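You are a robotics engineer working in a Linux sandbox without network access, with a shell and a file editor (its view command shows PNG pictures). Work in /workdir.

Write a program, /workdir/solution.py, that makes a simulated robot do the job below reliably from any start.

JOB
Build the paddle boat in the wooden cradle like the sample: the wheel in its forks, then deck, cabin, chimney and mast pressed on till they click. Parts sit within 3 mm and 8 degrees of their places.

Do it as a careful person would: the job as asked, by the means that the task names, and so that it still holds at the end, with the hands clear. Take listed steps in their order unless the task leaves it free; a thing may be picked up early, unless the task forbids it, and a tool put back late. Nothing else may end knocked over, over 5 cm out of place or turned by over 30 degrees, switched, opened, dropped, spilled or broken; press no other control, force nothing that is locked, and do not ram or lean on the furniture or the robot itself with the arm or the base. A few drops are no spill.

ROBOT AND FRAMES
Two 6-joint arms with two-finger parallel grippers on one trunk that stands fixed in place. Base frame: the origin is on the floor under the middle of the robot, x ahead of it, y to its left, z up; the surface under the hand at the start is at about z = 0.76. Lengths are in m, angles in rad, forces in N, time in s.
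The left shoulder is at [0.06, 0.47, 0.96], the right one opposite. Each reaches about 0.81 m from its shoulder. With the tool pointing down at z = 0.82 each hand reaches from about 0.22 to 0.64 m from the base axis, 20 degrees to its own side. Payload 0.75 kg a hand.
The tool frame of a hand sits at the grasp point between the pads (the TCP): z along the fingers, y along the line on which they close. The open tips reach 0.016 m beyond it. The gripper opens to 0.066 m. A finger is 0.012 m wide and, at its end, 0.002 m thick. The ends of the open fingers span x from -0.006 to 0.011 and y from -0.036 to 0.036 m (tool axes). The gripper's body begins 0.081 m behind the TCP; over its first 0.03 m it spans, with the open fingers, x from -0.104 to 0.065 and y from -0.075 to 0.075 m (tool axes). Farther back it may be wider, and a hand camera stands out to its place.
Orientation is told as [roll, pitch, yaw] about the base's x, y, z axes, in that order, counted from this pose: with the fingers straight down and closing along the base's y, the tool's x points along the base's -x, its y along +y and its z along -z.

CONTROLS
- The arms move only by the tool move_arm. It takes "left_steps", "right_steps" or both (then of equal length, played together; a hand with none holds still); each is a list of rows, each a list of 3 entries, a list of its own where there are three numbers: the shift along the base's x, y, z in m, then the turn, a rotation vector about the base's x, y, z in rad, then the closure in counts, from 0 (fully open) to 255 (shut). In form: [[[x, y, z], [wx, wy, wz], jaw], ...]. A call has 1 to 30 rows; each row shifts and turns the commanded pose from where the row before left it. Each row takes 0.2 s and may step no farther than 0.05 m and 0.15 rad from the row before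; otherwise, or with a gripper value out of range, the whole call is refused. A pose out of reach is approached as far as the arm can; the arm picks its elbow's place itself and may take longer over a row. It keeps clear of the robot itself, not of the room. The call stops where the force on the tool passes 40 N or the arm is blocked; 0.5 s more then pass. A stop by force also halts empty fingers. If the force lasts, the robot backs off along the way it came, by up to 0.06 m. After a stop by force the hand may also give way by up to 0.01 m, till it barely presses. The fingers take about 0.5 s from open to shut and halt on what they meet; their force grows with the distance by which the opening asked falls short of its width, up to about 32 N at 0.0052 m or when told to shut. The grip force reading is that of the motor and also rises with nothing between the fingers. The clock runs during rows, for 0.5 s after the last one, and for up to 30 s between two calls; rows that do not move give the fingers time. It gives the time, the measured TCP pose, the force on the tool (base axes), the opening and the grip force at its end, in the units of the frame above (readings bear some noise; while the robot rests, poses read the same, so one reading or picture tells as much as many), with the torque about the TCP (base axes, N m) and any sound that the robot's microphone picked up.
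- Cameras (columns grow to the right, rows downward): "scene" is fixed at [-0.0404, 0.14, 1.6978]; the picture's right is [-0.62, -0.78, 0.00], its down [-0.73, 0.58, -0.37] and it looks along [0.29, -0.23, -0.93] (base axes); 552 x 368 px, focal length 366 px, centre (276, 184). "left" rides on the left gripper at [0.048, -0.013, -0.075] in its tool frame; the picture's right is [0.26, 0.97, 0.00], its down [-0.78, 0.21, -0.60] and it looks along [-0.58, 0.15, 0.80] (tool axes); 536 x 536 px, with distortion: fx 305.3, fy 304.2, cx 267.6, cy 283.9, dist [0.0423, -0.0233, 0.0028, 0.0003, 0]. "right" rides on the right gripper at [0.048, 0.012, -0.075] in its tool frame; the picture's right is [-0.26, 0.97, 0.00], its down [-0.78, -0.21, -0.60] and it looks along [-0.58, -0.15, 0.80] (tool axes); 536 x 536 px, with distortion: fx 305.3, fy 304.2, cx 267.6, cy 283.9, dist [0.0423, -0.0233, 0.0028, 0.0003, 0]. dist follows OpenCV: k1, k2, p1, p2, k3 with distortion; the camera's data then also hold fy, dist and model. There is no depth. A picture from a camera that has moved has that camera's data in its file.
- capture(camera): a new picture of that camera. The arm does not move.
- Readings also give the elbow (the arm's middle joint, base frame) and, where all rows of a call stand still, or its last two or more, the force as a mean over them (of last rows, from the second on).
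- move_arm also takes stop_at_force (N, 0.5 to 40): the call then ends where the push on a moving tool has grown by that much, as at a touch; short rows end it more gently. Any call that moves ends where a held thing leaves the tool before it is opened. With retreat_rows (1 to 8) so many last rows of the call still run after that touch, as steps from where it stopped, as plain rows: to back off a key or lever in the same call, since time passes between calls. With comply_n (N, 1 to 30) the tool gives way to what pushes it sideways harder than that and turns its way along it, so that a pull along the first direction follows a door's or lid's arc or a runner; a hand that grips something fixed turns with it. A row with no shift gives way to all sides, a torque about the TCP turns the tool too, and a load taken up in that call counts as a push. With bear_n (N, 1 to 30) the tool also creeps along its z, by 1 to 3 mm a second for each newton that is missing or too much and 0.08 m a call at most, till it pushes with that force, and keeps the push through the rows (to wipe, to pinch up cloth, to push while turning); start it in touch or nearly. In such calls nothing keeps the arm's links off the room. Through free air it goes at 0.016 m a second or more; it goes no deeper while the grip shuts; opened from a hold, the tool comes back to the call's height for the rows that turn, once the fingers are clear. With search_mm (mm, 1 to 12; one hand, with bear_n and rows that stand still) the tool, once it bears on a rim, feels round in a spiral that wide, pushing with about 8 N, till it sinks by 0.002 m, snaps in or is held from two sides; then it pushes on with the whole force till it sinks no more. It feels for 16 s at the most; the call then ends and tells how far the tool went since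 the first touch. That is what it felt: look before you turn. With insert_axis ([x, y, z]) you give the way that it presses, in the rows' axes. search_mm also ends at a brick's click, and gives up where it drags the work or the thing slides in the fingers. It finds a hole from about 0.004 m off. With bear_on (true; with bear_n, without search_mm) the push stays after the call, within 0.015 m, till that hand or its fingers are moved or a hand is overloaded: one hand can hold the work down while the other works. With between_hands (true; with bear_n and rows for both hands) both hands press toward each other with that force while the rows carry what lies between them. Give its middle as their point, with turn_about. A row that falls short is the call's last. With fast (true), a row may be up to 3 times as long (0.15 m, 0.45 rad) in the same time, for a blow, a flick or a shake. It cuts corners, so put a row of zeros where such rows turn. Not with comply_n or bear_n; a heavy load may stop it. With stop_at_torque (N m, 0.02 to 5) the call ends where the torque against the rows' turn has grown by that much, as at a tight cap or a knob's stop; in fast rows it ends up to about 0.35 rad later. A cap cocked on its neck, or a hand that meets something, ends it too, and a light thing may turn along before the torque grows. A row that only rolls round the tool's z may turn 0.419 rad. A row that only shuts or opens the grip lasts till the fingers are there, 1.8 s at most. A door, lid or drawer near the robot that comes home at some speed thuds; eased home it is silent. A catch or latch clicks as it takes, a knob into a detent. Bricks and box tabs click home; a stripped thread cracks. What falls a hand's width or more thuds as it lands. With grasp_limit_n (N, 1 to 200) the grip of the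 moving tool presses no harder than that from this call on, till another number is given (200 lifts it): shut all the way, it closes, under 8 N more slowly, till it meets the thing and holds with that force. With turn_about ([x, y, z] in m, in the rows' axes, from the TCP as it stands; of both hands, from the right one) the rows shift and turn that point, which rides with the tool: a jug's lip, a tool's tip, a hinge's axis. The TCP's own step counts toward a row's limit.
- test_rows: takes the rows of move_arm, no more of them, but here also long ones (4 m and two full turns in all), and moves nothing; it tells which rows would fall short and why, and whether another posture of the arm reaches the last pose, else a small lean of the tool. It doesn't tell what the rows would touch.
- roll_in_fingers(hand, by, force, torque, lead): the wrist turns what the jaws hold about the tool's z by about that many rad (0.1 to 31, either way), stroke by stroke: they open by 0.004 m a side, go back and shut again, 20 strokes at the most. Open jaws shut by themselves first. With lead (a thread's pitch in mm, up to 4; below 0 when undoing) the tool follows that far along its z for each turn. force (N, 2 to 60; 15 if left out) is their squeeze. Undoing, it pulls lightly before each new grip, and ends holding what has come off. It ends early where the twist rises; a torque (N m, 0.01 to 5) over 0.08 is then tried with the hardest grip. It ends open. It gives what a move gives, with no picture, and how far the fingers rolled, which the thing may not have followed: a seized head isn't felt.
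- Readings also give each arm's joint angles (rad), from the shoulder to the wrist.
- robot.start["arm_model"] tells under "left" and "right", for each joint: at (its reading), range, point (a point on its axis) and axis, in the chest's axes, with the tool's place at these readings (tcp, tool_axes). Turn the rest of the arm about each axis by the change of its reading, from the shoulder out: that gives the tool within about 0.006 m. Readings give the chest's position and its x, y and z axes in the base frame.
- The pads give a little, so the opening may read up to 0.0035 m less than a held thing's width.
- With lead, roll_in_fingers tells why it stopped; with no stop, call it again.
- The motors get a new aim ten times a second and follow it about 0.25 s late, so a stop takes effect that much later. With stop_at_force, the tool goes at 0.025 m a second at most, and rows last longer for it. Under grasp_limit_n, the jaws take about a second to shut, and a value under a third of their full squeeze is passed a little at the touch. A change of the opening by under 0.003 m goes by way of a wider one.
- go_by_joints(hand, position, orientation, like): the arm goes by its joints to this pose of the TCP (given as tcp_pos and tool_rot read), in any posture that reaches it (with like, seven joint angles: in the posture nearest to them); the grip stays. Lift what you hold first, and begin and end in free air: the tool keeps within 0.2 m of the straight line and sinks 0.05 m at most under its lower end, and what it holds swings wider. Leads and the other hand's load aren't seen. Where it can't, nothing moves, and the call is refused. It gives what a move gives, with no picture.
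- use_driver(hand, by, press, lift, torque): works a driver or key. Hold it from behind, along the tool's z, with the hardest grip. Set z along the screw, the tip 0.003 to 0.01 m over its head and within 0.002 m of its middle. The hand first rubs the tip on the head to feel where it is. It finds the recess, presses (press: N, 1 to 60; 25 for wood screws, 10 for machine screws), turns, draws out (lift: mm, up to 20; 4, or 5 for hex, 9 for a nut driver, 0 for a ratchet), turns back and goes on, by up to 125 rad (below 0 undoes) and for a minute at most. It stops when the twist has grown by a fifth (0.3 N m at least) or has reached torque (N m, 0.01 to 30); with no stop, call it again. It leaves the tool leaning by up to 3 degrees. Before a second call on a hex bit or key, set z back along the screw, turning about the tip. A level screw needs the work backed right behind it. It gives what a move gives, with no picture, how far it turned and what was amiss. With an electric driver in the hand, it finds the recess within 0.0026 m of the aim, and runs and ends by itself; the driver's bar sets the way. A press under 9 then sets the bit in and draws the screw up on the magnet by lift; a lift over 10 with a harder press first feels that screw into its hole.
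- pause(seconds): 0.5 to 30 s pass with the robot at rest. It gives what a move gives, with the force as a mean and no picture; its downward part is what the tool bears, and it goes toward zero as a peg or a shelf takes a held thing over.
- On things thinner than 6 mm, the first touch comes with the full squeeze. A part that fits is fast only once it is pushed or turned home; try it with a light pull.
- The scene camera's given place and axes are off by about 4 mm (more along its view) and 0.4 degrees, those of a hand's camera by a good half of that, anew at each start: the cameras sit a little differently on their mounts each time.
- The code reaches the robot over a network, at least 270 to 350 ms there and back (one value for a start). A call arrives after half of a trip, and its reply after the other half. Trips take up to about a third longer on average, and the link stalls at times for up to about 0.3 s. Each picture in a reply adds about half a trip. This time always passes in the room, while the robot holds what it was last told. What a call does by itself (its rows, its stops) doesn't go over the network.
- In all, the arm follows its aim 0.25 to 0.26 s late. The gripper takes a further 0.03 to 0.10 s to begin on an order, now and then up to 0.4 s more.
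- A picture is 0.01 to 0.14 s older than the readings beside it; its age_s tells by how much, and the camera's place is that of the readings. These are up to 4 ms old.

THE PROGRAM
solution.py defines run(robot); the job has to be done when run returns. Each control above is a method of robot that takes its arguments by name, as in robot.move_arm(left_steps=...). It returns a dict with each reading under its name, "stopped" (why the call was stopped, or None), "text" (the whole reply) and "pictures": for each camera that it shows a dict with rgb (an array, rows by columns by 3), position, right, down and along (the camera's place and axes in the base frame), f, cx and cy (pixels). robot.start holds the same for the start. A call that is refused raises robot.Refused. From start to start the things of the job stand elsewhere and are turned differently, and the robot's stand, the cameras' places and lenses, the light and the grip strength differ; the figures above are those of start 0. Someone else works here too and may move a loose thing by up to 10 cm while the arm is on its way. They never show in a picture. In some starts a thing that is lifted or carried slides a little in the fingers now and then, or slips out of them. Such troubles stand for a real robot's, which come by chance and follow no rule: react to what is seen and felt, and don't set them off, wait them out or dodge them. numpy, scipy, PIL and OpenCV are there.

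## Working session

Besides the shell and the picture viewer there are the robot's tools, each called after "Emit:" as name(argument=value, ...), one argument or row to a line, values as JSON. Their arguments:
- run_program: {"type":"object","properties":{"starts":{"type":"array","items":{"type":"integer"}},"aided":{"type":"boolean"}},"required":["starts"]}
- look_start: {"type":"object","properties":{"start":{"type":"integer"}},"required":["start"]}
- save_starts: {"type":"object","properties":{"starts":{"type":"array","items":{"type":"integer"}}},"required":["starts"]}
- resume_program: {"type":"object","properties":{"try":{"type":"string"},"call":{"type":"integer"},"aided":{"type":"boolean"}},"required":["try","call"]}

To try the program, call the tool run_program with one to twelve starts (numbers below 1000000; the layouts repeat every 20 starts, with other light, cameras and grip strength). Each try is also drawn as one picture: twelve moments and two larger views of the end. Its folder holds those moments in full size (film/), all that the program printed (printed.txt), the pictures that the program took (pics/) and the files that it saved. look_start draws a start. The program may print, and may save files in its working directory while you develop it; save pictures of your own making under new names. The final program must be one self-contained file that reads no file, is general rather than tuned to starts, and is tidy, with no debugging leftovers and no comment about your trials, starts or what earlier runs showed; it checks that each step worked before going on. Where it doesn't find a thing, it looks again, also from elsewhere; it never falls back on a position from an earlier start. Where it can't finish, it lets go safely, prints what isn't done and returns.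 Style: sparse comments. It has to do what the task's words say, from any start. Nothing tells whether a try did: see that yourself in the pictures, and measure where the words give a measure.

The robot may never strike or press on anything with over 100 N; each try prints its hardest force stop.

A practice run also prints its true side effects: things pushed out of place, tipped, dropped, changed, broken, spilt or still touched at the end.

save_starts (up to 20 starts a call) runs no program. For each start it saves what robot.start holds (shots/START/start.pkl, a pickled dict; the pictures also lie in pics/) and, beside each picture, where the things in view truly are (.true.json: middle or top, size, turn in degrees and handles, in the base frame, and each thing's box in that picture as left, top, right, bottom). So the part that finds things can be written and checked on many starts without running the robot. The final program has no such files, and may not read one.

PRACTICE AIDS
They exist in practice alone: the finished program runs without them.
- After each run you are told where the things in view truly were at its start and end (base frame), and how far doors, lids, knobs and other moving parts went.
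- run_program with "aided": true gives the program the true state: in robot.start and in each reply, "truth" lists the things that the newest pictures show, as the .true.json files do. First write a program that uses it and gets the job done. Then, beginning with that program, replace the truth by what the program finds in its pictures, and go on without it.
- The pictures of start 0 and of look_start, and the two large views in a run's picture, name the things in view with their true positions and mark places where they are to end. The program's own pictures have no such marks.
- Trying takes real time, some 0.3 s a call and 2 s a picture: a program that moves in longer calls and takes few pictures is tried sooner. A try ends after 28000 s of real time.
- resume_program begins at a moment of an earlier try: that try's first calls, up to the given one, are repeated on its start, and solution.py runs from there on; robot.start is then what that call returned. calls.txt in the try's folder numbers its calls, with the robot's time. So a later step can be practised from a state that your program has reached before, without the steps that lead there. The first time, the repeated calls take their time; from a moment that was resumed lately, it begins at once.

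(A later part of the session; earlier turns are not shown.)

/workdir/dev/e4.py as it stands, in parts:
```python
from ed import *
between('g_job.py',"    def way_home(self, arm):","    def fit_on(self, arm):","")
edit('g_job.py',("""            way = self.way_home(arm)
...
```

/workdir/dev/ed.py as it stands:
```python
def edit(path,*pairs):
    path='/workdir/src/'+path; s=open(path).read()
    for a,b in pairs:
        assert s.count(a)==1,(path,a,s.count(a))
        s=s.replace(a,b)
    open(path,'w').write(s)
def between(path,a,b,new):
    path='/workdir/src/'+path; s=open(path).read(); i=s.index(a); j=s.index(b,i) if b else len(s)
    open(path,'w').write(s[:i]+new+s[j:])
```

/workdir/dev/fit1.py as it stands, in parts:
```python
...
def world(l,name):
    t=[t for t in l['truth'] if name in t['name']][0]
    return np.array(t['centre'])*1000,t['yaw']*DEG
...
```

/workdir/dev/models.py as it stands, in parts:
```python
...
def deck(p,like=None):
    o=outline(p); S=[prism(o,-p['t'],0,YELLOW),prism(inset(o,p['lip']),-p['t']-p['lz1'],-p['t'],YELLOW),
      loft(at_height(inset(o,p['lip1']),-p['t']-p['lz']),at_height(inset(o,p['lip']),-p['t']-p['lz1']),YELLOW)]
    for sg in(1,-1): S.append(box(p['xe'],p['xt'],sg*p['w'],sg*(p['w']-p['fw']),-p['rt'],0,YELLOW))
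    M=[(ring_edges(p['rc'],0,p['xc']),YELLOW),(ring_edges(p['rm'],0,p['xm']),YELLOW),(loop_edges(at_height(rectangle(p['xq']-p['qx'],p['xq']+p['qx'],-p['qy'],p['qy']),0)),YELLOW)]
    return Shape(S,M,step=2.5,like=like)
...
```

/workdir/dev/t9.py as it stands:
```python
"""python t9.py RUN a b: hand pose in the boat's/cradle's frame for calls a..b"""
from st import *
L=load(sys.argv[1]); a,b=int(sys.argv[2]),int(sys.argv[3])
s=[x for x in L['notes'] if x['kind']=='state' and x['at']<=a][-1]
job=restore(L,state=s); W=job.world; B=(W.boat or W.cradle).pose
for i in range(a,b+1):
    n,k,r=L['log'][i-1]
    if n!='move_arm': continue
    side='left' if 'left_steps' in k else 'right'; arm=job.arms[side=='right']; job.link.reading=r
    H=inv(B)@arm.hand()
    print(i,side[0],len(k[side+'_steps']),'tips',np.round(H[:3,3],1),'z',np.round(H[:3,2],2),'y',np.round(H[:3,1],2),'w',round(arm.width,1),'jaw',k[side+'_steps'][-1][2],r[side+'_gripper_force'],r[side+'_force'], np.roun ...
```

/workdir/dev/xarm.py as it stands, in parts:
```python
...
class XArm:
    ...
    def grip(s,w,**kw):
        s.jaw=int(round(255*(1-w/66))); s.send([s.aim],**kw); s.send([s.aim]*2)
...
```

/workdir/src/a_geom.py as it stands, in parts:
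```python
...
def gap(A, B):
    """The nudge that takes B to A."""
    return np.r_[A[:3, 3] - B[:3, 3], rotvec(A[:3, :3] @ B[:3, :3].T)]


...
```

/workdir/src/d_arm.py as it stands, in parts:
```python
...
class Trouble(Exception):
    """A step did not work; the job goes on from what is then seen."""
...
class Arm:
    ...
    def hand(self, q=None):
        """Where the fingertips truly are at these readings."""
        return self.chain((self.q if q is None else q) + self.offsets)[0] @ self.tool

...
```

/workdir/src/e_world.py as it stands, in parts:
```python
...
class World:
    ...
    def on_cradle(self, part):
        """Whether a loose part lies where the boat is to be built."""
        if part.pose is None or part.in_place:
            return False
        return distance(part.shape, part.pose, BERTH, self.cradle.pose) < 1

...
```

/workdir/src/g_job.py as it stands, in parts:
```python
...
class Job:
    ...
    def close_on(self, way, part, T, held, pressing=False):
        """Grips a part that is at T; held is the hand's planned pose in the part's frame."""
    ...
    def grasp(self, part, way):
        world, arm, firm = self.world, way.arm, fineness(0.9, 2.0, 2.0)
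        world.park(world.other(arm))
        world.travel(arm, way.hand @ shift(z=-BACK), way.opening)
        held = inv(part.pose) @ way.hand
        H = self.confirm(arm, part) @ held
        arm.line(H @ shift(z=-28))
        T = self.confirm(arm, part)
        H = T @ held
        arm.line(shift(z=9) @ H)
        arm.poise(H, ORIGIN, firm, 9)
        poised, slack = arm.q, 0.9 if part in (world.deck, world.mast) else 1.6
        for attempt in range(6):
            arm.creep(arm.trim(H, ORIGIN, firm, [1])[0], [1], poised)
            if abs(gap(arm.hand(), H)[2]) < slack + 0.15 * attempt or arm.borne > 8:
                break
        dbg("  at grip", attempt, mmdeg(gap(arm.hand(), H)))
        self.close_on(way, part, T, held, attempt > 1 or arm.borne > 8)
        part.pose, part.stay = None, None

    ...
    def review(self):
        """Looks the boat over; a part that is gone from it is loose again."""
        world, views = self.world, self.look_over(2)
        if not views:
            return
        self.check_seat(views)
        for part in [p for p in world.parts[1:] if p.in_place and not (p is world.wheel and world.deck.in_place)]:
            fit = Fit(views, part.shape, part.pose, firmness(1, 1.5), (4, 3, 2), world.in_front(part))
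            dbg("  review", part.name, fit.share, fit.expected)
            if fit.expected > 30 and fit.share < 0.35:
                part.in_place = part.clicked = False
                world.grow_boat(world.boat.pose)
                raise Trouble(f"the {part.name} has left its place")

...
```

```bash
cd /workdir; grep -n -B12 -A30 "force on the tool" runs/042_start143/dbg.txt | cut -c1-150 | head -70; echo ======; grep -n -B25 -A22 "does not sit in its place" runs/042_start134/dbg.txt | cut -c1-150; echo ======; grep -n -B28 -A22 "not in the fingers" runs/042_start121/dbg.txt | cut -c1-150
```

```text
1-[37/17] chimney left left False 0.2
2-[45/19]   at grip 1 [-0.2  0.1 -1.   0.4  0.4 -0.4]
3-[60/23] mast right 3.4
4-[67/25]   at grip 0 [ 2.3  3.8  9.7  0.8 -0.6  0.1]
5:[68/25] stopped in row 2 (right hand): the force on the tool passed its limit at 43 N (the readings are from after the stop); the commanded pose is 
6:[68/25] !! the arm was stopped: stopped in row 2 (right hand): the force on the tool passed its limit at 43 N (the readings are from after the stop)
7-[70/25] mast right 3.4
8-[78/27]   at grip 0 [0.6 1.1 0.9 0.1 0.  0.3]
9-[81/28] !! the mast is not in the fingers as it was
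10-[86/30] mast right right False 11.7
11-[94/32]   at grip 1 [ 1.3  1.2  0.9  0.3 -0.4 -0.2]
12-[97/33]   slid [-0.1  0.4 -4.5 -4.8 -3.3  0.7] 0.94
13-[99/34]   slid [ 1.  -0.6  3.9  0.5 -0.7  0.6] 0.94
14-[109/36] hull left left True 1.0
15-[118/38]   at grip 0 [ 0.8 -0.6  0.2 -0.6  0.1  0.2]
16-[125/41]   look 4.86
17-[127/42]   look 0.91
18-[128/42]   down [0.1 0.6 0.2] [-5.3, 6.8, 4.4] 4
19-[133/44]   hull sits [ 1.   0.1  0.1 -0.5  0.1 -0.3] 0.93 snaps 0 pops 0
20-[137/46] wheel left left True 0.1
21-[146/48]   at grip 0 [-0.   0.4  0.7  0.4 -0.1 -0.1]
22-[151/50]   look 9.41
23-[161/51]   look 4.42
24-[168/52]   look 1.17
25-[169/52]   down [ 1.9 -0.6  9.4] [-4.6, 5.5, 11.5] 4
26-[170/52]   down [0.8 0.4 9. ] [5.6, -5.5, 2.1] 8
27-[171/52]   down [0.2 0.7 8.1] [1.7, 0.2, 2.7] 12
28-[172/53]   seen [   0.8    0.3    9.5   -3.1 -127.6 -125.7]
29-[178/55]   watched [ 0.   0.4 -1.2 -0.1  0.5 -1. ] 0.84
30-[178/55]   look 5.47
31-[181/57]   watched [ 0.2 -0.1 -0.  -0.1  0.1  0.3] 0.87
32-[181/57]   look 0.85
33-[182/57]   down [-0.8  0.2  2. ] [-5.2, 4.3, 2.5] 4
34-[189/59]   wheel sits [  -0.2    0.6    0.3  125.6 -128.     0.7] 0.8 snaps 0 pops 0
35-[194/61] deck right right True 1.7
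36-[201/63]   at grip 0 [ 0.2  0.9 -0.2 -0.1  0.2 -0.4]
======
1-[43/19] mast left 0.2
2-[50/21]   at grip 0 [ 1.1 -1.1 -0.6 -0.4 -0.1  0. ]
3-[53/22]   slid [ -0.4   0.2  -0.5 -42.8   0.3   0. ] 0.85
4-[64/25] hull left left True 0.3
5-[72/27]   at grip 0 [ 2.1 -0.4  0.9  0.2 -0.7 -0.1]
6-[79/30]   look 7.15
7-[81/31]   look 0.87
8-[82/31]   down [-0.9  0.1  0.7] [-7.8, 7.9, 5.8] 4
9-[87/33]   hull sits [ 1.   0.   0.1 -0.4  0.1 -0.2] 0.96 snaps 0 pops 0
10-[91/35] wheel left left True 0.0
11-[99/37]   at grip 1 [ 1.5 -1.  -0.7 -0.3 -0.2 -0. ]
12-[104/39]   look 4.6
13-[107/40]   look 0.93
14-[108/40]   down [-0.3  1.9  0. ] [-3.5, 1.1, 3.4] 4
15-[113/42]   wheel sits [-1.2  0.5  0.5 -0.5  0.9 -0. ] 0.79 snaps 0 pops 0
16-[118/44] deck left left True 2.0
17-[128/46]   at grip 1 [ 1.9 -2.2 -0.3 -0.2  0.4  0. ]
18-[135/49]   look 9.59
19-[140/50]   look 1.04
20-[141/50]   down [-1.3 -0.   3.8] [-9.2, 8.3, 10.5] 4
21-[142/50]   down [-1.5  0.1  4.1] [-0.5, 1.2, 4.0] 8
22-[143/50]   down [-1.7  0.1  4. ] [5.8, -3.4, 6.0] 12
23-[144/51]   seen [-1.9  0.4  4.  -1.3  0.4 -0.3]
24-[149/53]   deck sits [-0.7 -1.7  5.  -1.  -1.6 -0.2] 0.8 snaps 0 pops 0
25:[149/53] !! the deck does not sit in its place
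26-[153/55]   review wheel 0.27 310
27-[153/55] !! the wheel has left its place
28-[161/59] deck left left False 0.0
29-[169/61]   at grip 0 [ 2.7  1.1  0.5  0.1  0.1 -0.2]
30-[183/65] wheel left left True 0.0
31-[190/67]   at grip 0 [ 1.5 -0.2  1.2  0.7  0.1  0.2]
32-[195/69]   look 9.8
33-[198/70]   look 1.72
34-[204/71]   look 2.43
35-[208/72]   look 0.77
36-[209/72]   down [-0.5  0.7 -0.9] [-10.6, 7.5, 4.3] 4
37-[214/74]   wheel sits [-1.2  0.   0.3 -0.1  0.3  0.1] 0.77 snaps 0 pops 0
38-[218/76] deck left left True 0.0
39-[228/78]   at grip 2 [ 3.4  0.3  1.   0.3 -0.8  0.3]
40-[235/81]   look 7.46
41-[240/82]   look 2.96
42-[242/83]   look 1.21
43-[243/83]   down [-0.6  0.6  1.3] [2.1, -1.5, 5.7] 4
44-[244/83]   heard snap
45-[244/83]   down [-1.8  2.2  1.2] [-3.3, 3.4, -0.3] 8
46-[249/85]   seat [-0.  -0.9  0.3 -0.7  0.1 -0.3] 0.89 692
47-[249/85]   deck sits [-0.  -0.   0.   0.1 -0.  -0. ] 0.95 snaps 1 pops 0
======
1-[38/17] mast left left False 2.7
2-[50/19]   at grip 4 [-0.6 -0.6  1.5  0.1  0.2 -0.3]
3:[53/20] !! the mast is not in the fingers as it was
4-[64/22] hull left left True 0.6
5-[73/24]   at grip 0 [ 1.   0.5  0.4 -0.4  0.2  0.4]
6-[80/27]   look 5.71
7-[83/28]   look 1.14
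8-[84/28]   down [ 0.1 -0.6  4.1] [-15.7, 15.8, 8.9] 4
9-[85/28]   down [-0.4 -0.1  3.7] [1.5, -2.7, 0.9] 8
10-[86/28]   down [-0.5  0.   3.3] [2.0, -4.4, 4.2] 12
11-[87/29]   seen [-0.6 -0.1  3.4  0.3  0.1 -0.1]
12-[92/31]   hull sits [-0.2 -0.3  0.  -0.6  0.1  0.7] 0.97 snaps 0 pops 0
13-[102/35] wheel left left True 0.0
14-[110/37]   at grip 0 [ 0.5 -0.1 -1.4  0.2  0.6  0.1]
15-[115/39]   look 5.67
16-[118/40]   look 1.12
17-[119/40]   down [-1.4  1.7  1.2] [-0.5, -0.6, 3.9] 4
18-[124/42]   wheel sits [ 0.4  0.6  0.2 -0.6  0.4  0.1] 0.82 snaps 0 pops 0
19-[129/44] deck right right True 4.5
20-[137/46]   at grip 0 [-0.3  0.5 -0.6 -0.2 -0.   0. ]
21-[144/49]   look 9.16
22-[153/50]   look 4.06
23-[156/51]   look 0.79
24-[157/51]   down [-0.  -0.2  2.1] [-5.6, -7.1, 3.0] 4
25-[158/51]   down [-0.4 -0.9  1.6] [-2.4, -1.9, 1.0] 8
```

```bash
cd /workdir/dev && python st.py 042_start134 "[40,41,50,51,53,54,63,64]" 320 4
```

```text
(no output)
```

View /workdir/pics/z.png

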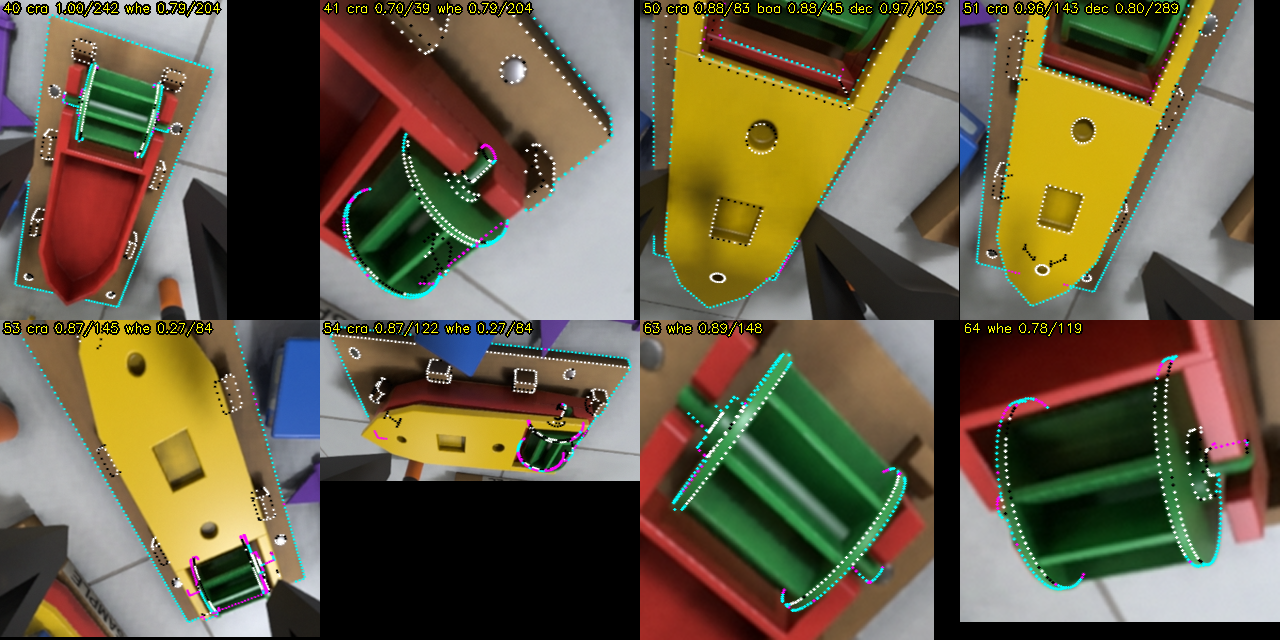

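```bash
cd /workdir && grep -A1 "at grip" runs/03[2348]_*/dbg.txt runs/042_*/dbg.txt | python -c "
import sys,re
L=sys.stdin.read().split('\n')
for i,l in enumerate(L):
    m=re.search(r'at grip (\d) \[(.*)\]',l)
    if m:
        v=[float(x) for x in m.group(2).split()]
        if abs(v[2])>2.2 or max(abs(v[0]),abs(v[1]))>3.5: print(l[:110],'|',L[i+1].split(']',1)[-1][:70])
"; cd dev; python t9.py 042_start143 62 70 | cut -c1-150; python st.py 042_start143 "[21,22,23,24,25,26,27,28,29]" 320 4
```

```text
runs/032_start3/dbg.txt:[140/40]   at grip 3 [-0.7  0.9  2.5  0.3  0.1  0.1] |  !! the fingers missed the mast
runs/034_start109/dbg.txt:[201/71]   at grip 0 [ 2.1  2.4  4.7  0.1 -0.5  0.3] |  !! the chimney is not in the fingers as it was
runs/034_start113/dbg.txt:[177/57]   at grip 5 [-0.1 -1.5 -3.3 -0.6  0.8 -0.3] |    slid [-2.1 -0.1 -2.6 -0.4 -4.  -0.2] 0.89
runs/038_start129/dbg.txt:[188/63]   at grip 0 [ 1.5  2.5  4.9  0.7 -0.2 -0.2] |    slid [ 3.8 -0.4 -0.4  0.  -1.4 -0.2] 0.85
runs/042_start135/dbg.txt:[216/74]   at grip 1 [ 0.4  1.2  2.5  0.2 -0.1 -0.1] |    slid [ 2.1 -1.  -2.6  3.3 -1.4  1.2] 0.7
runs/042_start143/dbg.txt:[67/25]   at grip 0 [ 2.3  3.8  9.7  0.8 -0.6  0.1] |  stopped in row 2 (right hand): the force on the tool passed its limit
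63 r 4 tips [54.8 41.7 28.2] z [-0.33  0.06 -0.94] y [-0.16 -0.99 -0.  ] w 23.3 jaw 166 0.0 [-10.1, -9.1, 2.9] 
65 r 3 tips [45.  44.4 10.9] z [-0.33  0.06 -0.94] y [-0.16 -0.99 -0.01] w 23.3 jaw 166 0.0 [-9.9, -11.4, 2.6] 
66 r 6 tips [41.7 46.2 12.2] z [-0.34  0.07 -0.94] y [-0.16 -0.99 -0.01] w 23.3 jaw 166 0.1 [1.9, 1.0, 0.7] 
67 r 6 tips [41.2 46.3 11.9] z [-0.35  0.07 -0.94] y [-0.16 -0.99 -0.01] w 23.7 jaw 166 1.2 [-9.7, -10.4, 11.1] 
68 r 5 tips [39.1 36.  12.2] z [-0.33  0.04 -0.94] y [-0.14 -0.99  0.  ] w 0.2 jaw 255 0.6 [0.4, -0.6, 1.1] 
69 r 5 tips [39.2 36.7 12.4] z [-0.34  0.04 -0.94] y [-0.14 -0.99  0.  ] w 14.1 jaw 200 0.1 [-0.1, -0.8, 1.0] 
70 r 6 tips [48.  39.1 61.5] z [-0.36  0.06 -0.93] y [-0.14 -0.99 -0.01] w 14.1 jaw 200 0.0 [10.4, 11.3, -3.5] 
```

View /workdir/pics/z.png

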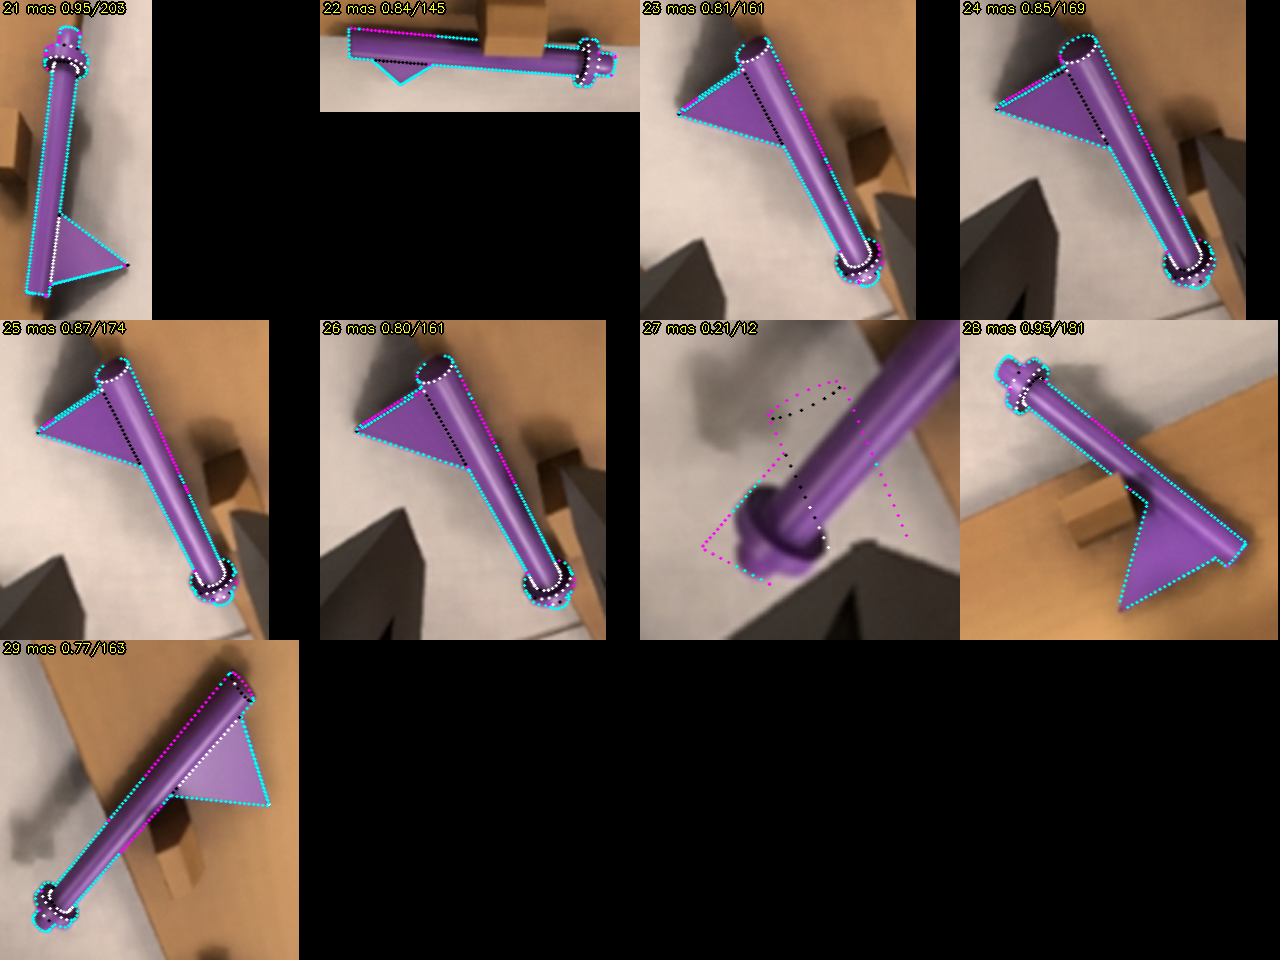

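```bash
cd /workdir/dev && python - <<'EOF'
from ed import *
edit('g_job.py',("""        self.close_on(way, part, T, held, attempt > 1 or arm.borne > 8)
""","""        if gap(arm.hand(), H)[2] > 6:
            part.missed.append(way.grip.pose)
            raise Trouble(f"something keeps the fingers from the {part.name}")
        self.close_on(way, part, T, held, attempt > 1 or arm.borne > 8)
"""),
("""        for part in [p for p in world.parts[1:] if p.in_place and not (p is world.wheel and world.deck.in_place)]:
""","""        covered = world.deck.in_place or world.on_cradle(world.deck)
        for part in [p for p in world.parts[1 + covered:] if p.in_place]:
"""))
EOF
cat ../src/a_geom.py ../src/c_view.py
```

```text
"""Builds the paddle boat in its cradle. Lengths are in mm, poses are 4 x 4 matrices."""
import copy
import functools
import itertools

import cv2
import numpy as np
from scipy.spatial import ConvexHull
from scipy.spatial.transform import Rotation

cv2.setNumThreads(1)
ORIGIN, UP = np.zeros(3), np.array([0.0, 0.0, 1.0])
DEG = np.pi / 180


# ---------------------------------------------------------------- poses

def rot(v):
    return cv2.Rodrigues(np.asarray(v, float))[0]


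def rotvec(R):
    return Rotation.from_matrix(R[:3, :3]).as_rotvec()


def rot_x(a):
    return rot([a, 0, 0])


def rot_y(a):
    return rot([0, a, 0])


def rot_z(a):
    return rot([0, 0, a])


def pose(R=None, p=(0, 0, 0)):
    T = np.eye(4)
    if R is not None:
        T[:3, :3] = R
    T[:3, 3] = p
    return T


def shift(x=0.0, y=0.0, z=0.0):
    return pose(None, (x, y, z))


def inv(T):
    return pose(T[:3, :3].T, -T[:3, :3].T @ T[:3, 3])


def apply(T, P):
    return np.asarray(P, float) @ T[:3, :3].T + T[:3, 3]


def unit(v):
    v = np.asarray(v, float)
    return v / np.maximum(np.linalg.norm(v, axis=-1, keepdims=True), 1e-12)


def norm(v):
    return float(np.linalg.norm(v))


def wrap(a):
    return (a + np.pi) % (2 * np.pi) - np.pi


def heading(T):
    return float(np.arctan2(T[1, 0], T[0, 0]))


def angle_between(a, b):
    return float(np.arccos(np.clip(unit(a) @ unit(b), -1, 1)))


def cross(a, b):
    return np.array([a[1] * b[2] - a[2] * b[1], a[2] * b[0] - a[0] * b[2], a[0] * b[1] - a[1] * b[0]])


def turn_about(axis, a, b):
    """The angle about the axis from a to b."""
    return float(np.arctan2(axis @ cross(a, b), a @ b - (a @ axis) * (b @ axis)))


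def turn_onto(a, b):
    """The least rotation that takes direction a to direction b."""
    axis = np.cross(a, b)
    if norm(axis) < 1e-9:
        axis = np.cross(a, [0.3, 0.5, 0.8])
    return rot(unit(axis) * angle_between(a, b))


def nudged(T, d):
    """T shifted by d[:3] and turned about its own origin by d[3:], in the outer frame's axes."""
    return pose(rot(d[3:6]) @ T[:3, :3], T[:3, 3] + d[:3])


def gap(A, B):
    """The nudge that takes B to A."""
    return np.r_[A[:3, 3] - B[:3, 3], rotvec(A[:3, :3] @ B[:3, :3].T)]


def both_ways(T):
    """Takes nudges from the axes of T to the outer ones."""
    return np.kron(np.eye(2), T[:3, :3])


def lever(r):
    """Takes a nudge about one point to the nudge about a point r from it."""
    out = np.eye(6)
    out[:3, 3:] = np.cross(r, np.eye(3))
    return out


def firmness(shifts, degrees):
    """The inverse covariance of a pose that is known to within these amounts."""
    return np.diag(np.r_[np.ones(3) * shifts, np.ones(3) * degrees * DEG] ** -2.0)


# ---------------------------------------------------------------- shapes

class Solid:
    """A convex piece of a part, with its sharp edges."""

    def __init__(self, corners, colour, edges=None):
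        self.corners = np.asarray(corners, float)
        self.colour = colour
        self.cone, self.bevel = None, 0.0
        eq = ConvexHull(self.corners).equations
        self.planes = eq[np.unique(np.round(eq, 4) + 0.0, axis=0, return_index=True)[1]]
        self.edges = np.zeros((0, 2, 3)) if edges is None else np.asarray(edges, float)

    def moved(self, T):
        out = rounded(Solid(apply(T, self.corners), self.colour, apply(T, self.edges)), self.bevel)
        if self.cone:
            out.cone = (T @ self.cone[0],) + self.cone[1:]
        return out

    def bulges(self, points):
        """For points on the edges: the way to each from the axis of its rounding."""
        depth, normals = points @ self.planes[:, :3].T + self.planes[:, 3], self.planes[:, :3]
        a = normals[depth.argmax(1)]
        b = normals[np.where(a @ normals.T < 0.9, depth, -1e6).argmax(1)]
        return self.bevel * (a + b) / np.maximum(1 + (a * b).sum(1), 0.3)[:, None]


def rounded(solid, radius):
    solid.bevel = radius
    return solid


def loop_edges(ring):
    return np.stack([ring, np.roll(ring, -1, 0)], 1)


def loft(lower, upper, colour):
    lower, upper = np.asarray(lower, float), np.asarray(upper, float)
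    edges = np.concatenate([loop_edges(lower), loop_edges(upper), np.stack([lower, upper], 1)])
    return Solid(np.r_[lower, upper], colour, edges)


def at_height(outline, z):
    return np.c_[np.asarray(outline, float), np.full(len(outline), float(z))]


def prism(outline, z0, z1, colour):
    return loft(at_height(outline, z0), at_height(outline, z1), colour)


def rectangle(x0, x1, y0, y1):
    return np.array([[x0, y0], [x1, y0], [x1, y1], [x0, y1]], float)


def inset(outline, d):
    along = unit(np.roll(outline, -1, 0) - outline)
    after = np.c_[-along[:, 1], along[:, 0]]
    before = np.roll(after, 1, 0)
    return outline + d * (after + before) / (1 + (after * before).sum(1))[:, None]


def box(x0, x1, y0, y1, z0, z1, colour):
    return prism(rectangle(x0, x1, y0, y1), z0, z1, colour)


def circle(r, x=0.0, y=0.0, n=24):
    a = np.arange(n) * 2 * np.pi / n
    return np.c_[x + r * np.cos(a), y + r * np.sin(a)]


def ring_edges(r, z, x=0.0, y=0.0, n=24):
    return loop_edges(at_height(circle(r / np.cos(np.pi / n), x, y, n), z))


def cylinder(r, z0, z1, colour, r1=None):
    r1 = r if r1 is None else r1
    n = 32 if r > 12 else 20
    corners = np.r_[at_height(circle(r, n=16), z0), at_height(circle(r1, n=16), z1)]
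    out = Solid(corners, colour, np.r_[ring_edges(r, z0, n=n), ring_edges(r1, z1, n=n)])
    out.cone = (np.eye(4), r, z0, r1, z1)
    return out


def blank(solid):
    """The solid without edges: it hides what is behind it, but is not sought in pictures."""
    return Solid(solid.corners, solid.colour)


class Shape:
    """A union of convex solids with marks (flat edges on its faces), sampled along its edges."""

    def __init__(self, solids, marks=(), step=2.0):
        self.solids, self.marks, self.step = list(solids), list(marks), step
        most = max(len(s.planes) for s in self.solids)
        self.planes = np.array([np.r_[s.planes, np.repeat(s.planes[:1], most - len(s.planes), 0)]
                                for s in self.solids], np.float32)
        self.corners = np.concatenate([s.corners for s in self.solids])
        self.low, self.high = self.corners.min(0), self.corners.max(0)
        self.middle = (self.low + self.high) / 2
        self.radius = float(np.linalg.norm(self.corners - self.middle, axis=1).max())
        groups = [(s.edges, s.colour) for s in self.solids] + self.marks
        edges = np.concatenate([e for e, _ in groups])
        length = np.linalg.norm(edges[:, 1] - edges[:, 0], axis=1)
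        counts = np.maximum(1, np.round(length / step)).astype(int)
        index = np.repeat(np.arange(len(edges)), counts)
        share = np.concatenate([(np.arange(c) + 0.5) / c for c in counts])[:, None]
        points = edges[index, 0] * (1 - share) + edges[index, 1] * share
        along = unit(edges[index, 1] - edges[index, 0])
        colour = np.concatenate([[c] * len(e) for e, c in groups])[index]
        owner = np.repeat(np.arange(len(groups)), [len(e) for e, _ in groups])[index]
        filled = self.filled(points, along)
        keep = (owner >= len(self.solids)) | (filled < 0.47) | ((filled > 0.6) & (filled < 0.9))
        bulge, bevel = np.zeros_like(points), np.zeros(len(points))
        for k, s in enumerate(self.solids):
            own = (owner == k) & (filled < 0.47)
            bulge[own], bevel[own] = s.bulges(points[own]), s.bevel
        self.points, self.along, self.colour, self.bulge, self.bevel = (
            a[keep] for a in (points, along, colour, bulge, bevel))
        self.cones = [s for s in self.solids if s.cone]
        self.cone_counts = [max(1, int(abs(s.cone[4] - s.cone[2]) / step * 1.3)) for s in self.cones]
        spots = np.concatenate([self.corners] + [self.samples(eye)[0] for eye in 1000 * np.eye(3)])
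        self.spots = spots[np.unique(np.round(spots / 4), axis=0, return_index=True)[1]]

    def depth(self, P):
        """About how far each point lies outside the shape; below zero within it."""
        P = np.asarray(P, np.float32)
        return ((self.planes[..., :3] @ P.T) + self.planes[..., 3:]).max(1).min(0)

    def filled(self, points, along):
        """The share of a small ring round each edge point that lies within the shape."""
        a = unit(np.cross(along, [0.31, 0.53, 0.79]))
        b = np.cross(along, a)
        turns = (np.arange(24) + 0.37) * np.pi / 12
        return np.mean([self.depth(points + 0.6 * (np.cos(t) * a + np.sin(t) * b)) < 0.02 for t in turns], 0)

    def samples(self, eye):
        """Points on the edges and on the round pieces' outlines as seen from eye."""
        points, along, colour = [self.points], [self.along], [self.colour]
        for s, n in zip(self.cones, self.cone_counts):
            T, r0, z0, r1, z1 = s.cone
            e = apply(inv(T), eye)
            share = (np.arange(n) + 0.5) / n
            reach = (r0 + (r1 - r0) * (e[2] - z0) / (z1 - z0)) / max(np.hypot(e[0], e[1]), 1e-6)
            for side in (-1, 1):
                a = np.arctan2(e[1], e[0]) + side * np.arccos(np.clip(reach, -1, 1))
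                d = np.array([np.cos(a), np.sin(a), 0])
                p0, p1 = apply(T, d * r0 + UP * z0), apply(T, d * r1 + UP * z1)
                points.append(p0 + share[:, None] * (p1 - p0))
                along.append(np.tile(unit(p1 - p0), (n, 1)))
                colour.append(np.full(n, s.colour))
        return np.concatenate(points), np.concatenate(along), np.concatenate(colour)

    def rounding(self, eye, count):
        """How the rounding of the edges shifts the samples' outline as seen from eye."""
        across = unit(np.cross(self.along, self.points - eye))
        out = (self.bulge * across).sum(1)
        shifts = -across * (np.sign(out) * np.maximum(np.abs(out) - self.bevel, 0))[:, None]
        return np.r_[shifts, np.zeros((count - len(shifts), 3))]

    def first_hit(self, eye, targets, shrink=0.0):
        """For rays from eye: the share of the way to each target at which the shape is met, and its solid."""
        d = (targets - eye).astype(np.float32)
        start = (self.planes[..., :3] @ eye.astype(np.float32) + self.planes[..., 3] + shrink)[..., None]
        rate = self.planes[..., :3] @ d.T
        rate[np.abs(rate) < 1e-6] = 1e-6
        t = -start / rate
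        enter = np.where(rate < 0, t, 0).max(1)
        leave = np.where(rate > 0, t, 1e6).min(1)
        enter[enter >= leave] = np.inf
        return enter.min(0), enter.argmin(0)

    def moved(self, T):
        return [s.moved(T) for s in self.solids], [(apply(T, e), c) for e, c in self.marks]


def distance(a, A, b, B):
    """About how far apart two shapes are at these poses; zero where they overlap, and rough from 30 on."""
    rough = norm(apply(A, a.middle) - apply(B, b.middle)) - a.radius - b.radius
    if rough > 30:
        return rough
    least, T = 30.0, inv(B) @ A
    for first, second, T in ((a, b, T), (b, a, inv(T))):
        P = apply(T, first.spots)
        P = P[((P > second.low - least) & (P < second.high + least)).all(1)]
        if len(P):
            least = min(least, max(float(second.depth(P).min()), 0.0))
    return least


def joined(items, step=2.0):
    """One shape of several, each given with its pose."""
    solids, marks = [], []
    for shape, T in items:
        s, m = shape.moved(T)
        solids += s
        marks += m
    return Shape(solids, marks, step)


# ---------------------------------------------------------------- pictures

SWELL = 0.15


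def ramp(x, lo, hi):
    return np.clip((x - lo) / (hi - lo), 0, 1)


class View:
    """One picture with its camera."""

    def __init__(self, picture):
        self.f = np.array([picture["f"], picture.get("fy", picture["f"])], float)
        self.centre = np.array([picture["cx"], picture["cy"]], float)
        self.dist = np.array(picture.get("dist", np.zeros(5)), float)
        axes = np.array([picture["right"], picture["down"], picture["along"]], float).T
        u, _, vt = np.linalg.svd(axes)
        self.pose = pose(u @ vt, 1000 * np.array(picture["position"], float))
        self.raw = np.asarray(picture["rgb"])[..., :3]
        self.height, self.width = self.raw.shape[:2]
        rgb, burnt = self.balanced(self.raw.astype(np.float32)), self.raw > 251
        self.smooth = cv2.GaussianBlur(np.where(burnt, rgb.max(2, keepdims=True), rgb), (0, 0), 0.7)
        self.hsv = cv2.cvtColor(self.smooth / 255, cv2.COLOR_RGB2HSV)
        self.hsv[..., 1] *= 1 + 0.6 * burnt.sum(2)
        self.maps = {}
        self.blind = np.zeros((self.height, self.width), np.uint8)

    @staticmethod
    def balanced(rgb):
        """The picture with its brightest greys made one and the same light grey."""
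        few = rgb[::4, ::4].reshape(-1, 3)
        top, low = few.max(1), few.min(1)
        pale = few[(top - low < 0.25 * top) & (top < 254) & (top > 75)]
        if len(pale) < 200:
            return rgb
        white = np.median(pale[pale.sum(1) >= np.median(pale.sum(1))], 0)
        return rgb * (200 / white).astype(np.float32)

    def likeness(self, colour):
        """How much each pixel looks like this colour, from 0 to 1."""
        if colour not in self.maps:
            h, s, v = self.hsv[..., 0], self.hsv[..., 1], self.hsv[..., 2]
            if colour == BLACK:
                out = ramp(-v, -0.43, -0.33) * ramp(-s * v, -0.09, -0.05)
            else:
                hue, below, above, sat = HUES[colour]
                d = (h - 10 * (np.minimum(s, 1) - 0.5) - hue + 180) % 360 - 180
                out = (ramp(d, -below - 3, -below + 3) * ramp(-d, -above - 3, -above + 3)
                       * ramp(s, sat - 0.08, sat + 0.08) * ramp(s * v, 0.035, 0.07))
            self.maps[colour] = out.astype(np.float32)
        return self.maps[colour]

    def project(self, P):
        """Pixels of points given in the camera's frame."""
        z = np.maximum(P[..., 2], 1.0)
        x, y = np.clip(P[..., 0] / z, -1.6, 1.6), np.clip(P[..., 1] / z, -1.6, 1.6)
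        k1, k2, p1, p2 = self.dist[:4]
        r2 = x * x + y * y
        near = np.minimum(r2, 2.0)
        k = 1 + k1 * near + k2 * near * near
        return np.stack([x * k + 2 * p1 * x * y + p2 * (r2 + 2 * x * x),
                         y * k + p1 * (r2 + 2 * y * y) + 2 * p2 * x * y], -1) * self.f + self.centre

    def rays(self, pixels):
        K = np.array([[self.f[0], 0, self.centre[0]], [0, self.f[1], self.centre[1]], [0, 0, 1]])
        xy = cv2.undistortPoints(np.asarray(pixels, float).reshape(-1, 1, 2), K, self.dist).reshape(-1, 2)
        return np.c_[xy, np.ones(len(xy))]

    def on_level(self, pixels, z):
        """Where the pixels' rays meet the level z."""
        d = self.rays(pixels) @ self.pose[:3, :3].T
        return self.pose[:3, 3] + d * ((z - self.pose[2, 3]) / np.minimum(d[:, 2], -1e-3))[:, None]

    def pixels(self, P):
        return self.project(apply(inv(self.pose), P))

    def within(self, uv, margin=3):
        return ((uv[..., 0] > margin) & (uv[..., 0] < self.width - 1 - margin)
                & (uv[..., 1] > margin) & (uv[..., 1] < self.height - 1 - margin))

    def paint(self, solids, T, corner=(0, 0), size=None, scale=1.0):
        """Draws solids at the pose T: each pixel holds the colour's number plus one."""
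        out = np.zeros(size or (self.height, self.width), np.uint8)
        P = apply(inv(self.pose) @ T, np.concatenate([s.corners for s in solids]))
        uv = np.round(((self.project(P) + 0.5 - corner) * scale - 0.5) * 8).astype(np.int32)
        ends = np.cumsum([0] + [len(s.corners) for s in solids])
        depth = np.add.reduceat(P[:, 2], ends[:-1]) / np.diff(ends)
        for k in np.argsort(-depth):
            if depth[k] > 0:
                cv2.fillConvexPoly(out, cv2.convexHull(uv[ends[k]:ends[k + 1]]), solids[k].colour + 1, shift=3)
        return out

    def pixels_per_mm(self, point):
        return self.f[0] / max(apply(inv(self.pose), point)[2], 20.0)


def grown(mask, r):
    r = max(int(round(r)), 1)
    return cv2.dilate((mask > 0).astype(np.uint8), cv2.getStructuringElement(cv2.MORPH_ELLIPSE, (2 * r + 1,) * 2))


def sample(image, uv):
    uv = uv.astype(np.float32)
    return cv2.remap(image, uv[..., 0], uv[..., 1], cv2.INTER_LINEAR, borderMode=cv2.BORDER_REPLICATE)


class Outline:
    """The edge points of a shape that a view shows, for a pose T in the camera's frame."""

    def __init__(self, view, shape, T, others=()):
        self.view = view
        eye = inv(T)[:3, 3]
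        points, along, colour = shape.samples(eye)
        P = apply(T, points)
        uv = view.project(P)
        index = np.flatnonzero((P[:, 2] > 15) & view.within(uv))
        if len(index):
            index = index[view.blind[uv[index, 1].astype(int), uv[index, 0].astype(int)] == 0]
        if len(index):
            index = index[shape.first_hit(eye, points[index], 0.12)[0] > 1 - 0.7 / P[index, 2]]
        for other, To in others:
            if len(index):
                back = inv(To)
                index = index[other.first_hit(back[:3, 3], apply(back, P[index]), -0.3)[0] > 1 - 2.5 / P[index, 2]]
        across = np.cross(along[index], unit(points[index] - eye))
        index, across = (a[np.linalg.norm(across, axis=1) > 0.25] for a in (index, across))
        self.index, self.points = index, points[index]
        self.colour, self.length = colour[index], np.linalg.norm(across, axis=1)
        self.rim = np.zeros(len(index), bool)
        self.normal = np.zeros((len(index), 2))
        self.uv = uv[index]
        if not len(index):
            return
        across = unit(across) * (1.5 * P[index, 2] / view.f[0])[:, None]
        colours = np.array([s.colour for s in shape.solids])
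        sides = []
        for sign in (1, -1):
            t, which = shape.first_hit(eye, self.points + sign * across)
            sides.append(np.where(np.isfinite(t), colours[which], -1))
        flip = (sides[0] == self.colour) & (sides[1] != self.colour)
        self.rim = (sides[0] == self.colour) != (sides[1] == self.colour)
        across[flip] *= -1
        tangent = unit(view.project(apply(T, self.points + 0.2 * along[index])) - self.uv)
        self.normal = np.c_[-tangent[:, 1], tangent[:, 0]]
        outward = view.project(apply(T, self.points + across)) - self.uv
        self.normal *= np.sign((self.normal * outward).sum(1) + 1e-9)[:, None]
        self.points += shape.rounding(eye, len(points))[index]
        self.uv = view.project(apply(T, self.points))

    def match(self, reach, inner=True):
        """Seeks each point's edge along its normal. Sets the places found and their weights."""
        view, n = self.view, len(self.index)
        self.found, self.weight, self.offset = self.uv.copy(), np.zeros(n), np.zeros(n)
        if not n:
            return self
        pitch = 0.5 if reach < 6 else 1.0
        s = np.arange(-reach - 3, reach + 3.01, pitch)
        line = self.uv[:, None] + s[None, :, None] * self.normal[:, None]
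        side = np.c_[-self.normal[:, 1], self.normal[:, 0]][:, None]
        rgb = sum(sample(view.smooth, line + k * side) for k in (-1.2, 0, 1.2)) / 3
        like = np.zeros((n, len(s)), np.float32)
        for c in np.unique(self.colour):
            like[self.colour == c] = sample(view.likeness(c), line[self.colour == c])
        hidden = sample(view.blind, line).astype(bool) | ~view.within(line, 0)
        a, b = int(round(1 / pitch)), int(round(2.5 / pitch))
        mid = slice(b, len(s) - b)
        slope = np.linalg.norm(np.roll(rgb, -a, 1) - np.roll(rgb, a, 1), axis=2)
        peak = ((slope >= np.roll(slope, 1, 1)) & (slope > np.roll(slope, -1, 1)))[:, mid]
        inside, outside = like[:, :-2 * b], like[:, 2 * b:]
        level = slope[:, mid] / (12 + 0.15 * np.linalg.norm(rgb[:, mid], axis=2))
        strength = np.minimum(level, 1.0)
        rim = strength * np.clip(inside - outside + 0.15 * inside, 0, 1) * (0.8 + 0.05 * np.minimum(level, 4))
        rim = np.maximum(rim, 0.25 * strength * (1 - outside) * (level > 0.4) * inner)
        crease = 0.5 * strength * (0.5 + 0.5 * np.maximum(inside, outside)) * (level > 0.2) * inner
        score = np.where(self.rim[:, None], rim, crease) * peak * ~hidden[:, mid] * (np.abs(s[mid]) <= reach)
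        best = (score * np.exp(-0.5 * (s[mid] / (0.7 * reach)) ** 2)).argmax(1)
        rows = np.arange(n)
        lo, top, hi = (slope[rows, best + b + k] for k in (-1, 0, 1))
        self.offset = s[best + b] + pitch * np.clip(0.5 * (lo - hi) / np.minimum(lo - 2 * top + hi, -1e-6), -1, 1)
        self.found = self.uv + self.offset[:, None] * self.normal
        self.weight = np.where(score[rows, best] > 0.08, score[rows, best], 0)
        return self

    def misses(self, T):
        return ((self.view.project(apply(T, self.points)) - self.found) * self.normal).sum(1)

    def slopes(self, T):
        """How the misses change with a nudge of T."""
        P = apply(T, self.points)
        g = np.stack([((self.view.project(P + 0.01 * e) - self.view.project(P)) * self.normal).sum(1) / 0.01
                      for e in np.eye(3)], 1)
        return np.c_[g, np.cross(P - T[:3, 3], g)]


class Fit:
    """A shape's pose, drawn onto the edges in one or more views.

    firm is the inverse covariance of the first guess; others are shapes, with their poses, that may hide it.
    """

    def __init__(self, views, shape, T, firm, reaches=(8, 5, 3, 2), others=()):
        anchor, swell = T, 0.0
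        self.info = np.zeros((6, 6))
        for reach in reaches:
            lines = [self.outline(view, shape, T, others).match(reach, inner=reach < 5) for view in views]
            if sum(np.count_nonzero(line.weight) for line in lines) < 6:
                break
            for k in range(4):
                H, g = np.zeros((7, 7)), np.zeros(7)
                for line in lines:
                    seen = inv(line.view.pose) @ T
                    r = line.misses(seen) + swell * line.rim
                    w = line.weight / (1 + (r / max(0.45, reach / (2.0 + k))) ** 2) ** 2 / max(0.7, reach / 3) ** 2
                    J = np.c_[line.slopes(seen) @ both_ways(line.view.pose).T, line.rim]
                    H += J.T @ (J * w[:, None])
                    g += J.T @ (w * r)
                H[6, 6] += SWELL ** -2
                g[6] += swell * SWELL ** -2
                self.info = H[:6, :6] - np.outer(H[:6, 6], H[6, :6]) / H[6, 6]
                H[:6, :6] += firm
                g[:6] += firm @ gap(T, anchor)
                d = -np.linalg.solve(H, g)
                T, swell = nudged(T, d), swell + d[6]
        self.pose = T
        self.lines = [self.outline(view, shape, T, others).match(2.5) for view in views]
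        rim = np.concatenate([line.rim for line in self.lines])
        hit = np.concatenate([(line.weight > 0.12) & (np.abs(line.offset) < 1.3) for line in self.lines])
        self.count, self.expected = int((hit & rim).sum()), int(rim.sum())
        self.share = self.count / max(self.expected, 1)
        length = np.concatenate([line.length for line in self.lines])
        self.merit = float(length @ np.where(rim, np.where(hit, 1, -0.7), np.where(hit, 0.4, -0.2)))
        self.inner = int((hit & ~rim).sum()) / max(int((~rim).sum()), 10)

    @staticmethod
    def outline(view, shape, T, others):
        back = inv(view.pose)
        return Outline(view, shape, back @ T, [(other, back @ To) for other, To in others])


class Patch:
    """The piece of a view around a point, as far as it has a thing's colours."""

    def __init__(self, view, thing, point, hidden, seed=None):
        self.view, self.thing = view, thing
        radius = thing.shape.radius * view.pixels_per_mm(point)
        self.scale = min(1.0, 45 / radius)
        self.margin = int(0.5 * radius * self.scale) + 2
        half = int(1.9 * radius + 6)
        self.corner = np.round(view.pixels(point)).astype(int) - half
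        self.size = (int(2 * half * self.scale),) * 2
        warp = np.c_[np.eye(2), 0.5 - self.corner] * self.scale - [[0, 0, 0.5]]

        def cut(image):
            image = cv2.GaussianBlur(image.astype(np.float32), (0, 0), 0.35 / self.scale)
            return cv2.warpAffine(image, warp, self.size)

        self.free = cut(hidden == 0)
        self.like = {c: cut(view.likeness(c)) * self.free for c in thing.colours}
        self.total = {c: float((like * (1 if seed is None else cut(seed))).sum()) for c, like in self.like.items()}
        self.total.pop(BLACK, None)

    def paint(self, T):
        return self.view.paint(self.thing.shape.solids, T, self.corner, self.size, self.scale)

    def overlap(self, T):
        """How well the thing at T covers its colour, from 0 to 1, and the share of it that is in sight."""
        labels = self.paint(T)
        own = np.isin(labels, np.add(self.thing.colours, 1))
        common = {c: like[labels == c + 1].sum() for c, like in self.like.items()}
        seen, left = self.free[own].sum(), sum(max(total - common[c], 0) for c, total in self.total.items())
        return sum(common.values()) / max(seen + left, 1), seen / max(own.sum(), 1)

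    def slide(self, T):
        """Shifts the thing over the table to where it covers its colour best."""
        m = self.margin
        labels = self.paint(T)[m:-m, m:-m]
        masks = {c: (labels == c + 1).astype(np.float32) for c in self.like}
        common = {c: cv2.matchTemplate(self.like[c], masks[c], cv2.TM_CCORR) for c in masks}
        left = sum(np.maximum(total - common[c], 0) for c, total in self.total.items())
        whole = sum(masks.values())
        seen = cv2.matchTemplate(self.free, whole, cv2.TM_CCORR)
        score = sum(common.values()) / (0.9 * seen + 0.1 * whole.sum() + left + 1)
        dy, dx = np.unravel_index(score.argmax(), score.shape)
        middle = self.thing.middle(T)
        moved = self.view.on_level([self.view.pixels(middle) + np.array([dx - m, dy - m]) / self.scale], middle[2])
        return float(score[dy, dx]), shift(*(moved[0] - middle)) @ T


def blobs(view, thing, hidden, level):
    """Spots of the thing's colours that are big enough: their places on the level and their masks."""
    like = sum(view.likeness(c) for c in thing.colours if c != BLACK) * (hidden == 0)
    scale = view.pixels_per_mm(view.on_level([view.centre], level)[0])
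    count, labels = cv2.connectedComponents(grown(like > 0.5, min(3 * scale, 4)))
    weights = np.bincount(labels.ravel(), like.ravel(), count)
    out = []
    for k in [k for k in np.argsort(-weights) if k and weights[k] > 5][:60]:
        rows, columns = np.nonzero((labels == k) & (like > 0.5))
        point = view.on_level([(columns.mean(), rows.mean())], level)[0]
        if 0.02 < weights[k] / (thing.shape.radius * view.pixels_per_mm(point)) ** 2 < 12:
            out.append((point, labels == k))
    return out


def guesses(view, thing, point, seed, hidden, level, rests=None):
    """Poses in which the thing would make this spot of colour, each with its score, best first."""
    patch = Patch(view, thing, point, hidden, grown(seed, 8 * view.pixels_per_mm(point)))
    pixel, out = view.pixels(point), []
    for R in thing.rests[:rests]:
        height = thing.middle(thing.resting(R, 0, 0, level))[2]
        x, y = view.on_level([pixel], height)[0, :2]
        upright = abs(R[2, 2]) > 0.99
        turns = 1 if upright and thing.round else 24 // len(thing.twins) if upright else 24
        tried = [patch.slide(thing.resting(rot_z(k * 15 * DEG) @ R, x, y, level)) for k in range(turns)]
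        peaks = [t for k, t in enumerate(tried) if t[0] >= max(tried[k - 1][0], tried[(k + 1) % turns][0])]
        for _, T in sorted(peaks, key=lambda t: -t[0])[:2]:
            for step in (6, 3):
                spun = [thing.resting(rot_z(a * DEG) @ T[:3, :3], *thing.middle(T)[:2], level) for a in (0, -step, step)]
                score, T = max((patch.slide(S) for S in spun), key=lambda t: t[0])
            out.append((score, T))
    return sorted(out, key=lambda t: -t[0])
```

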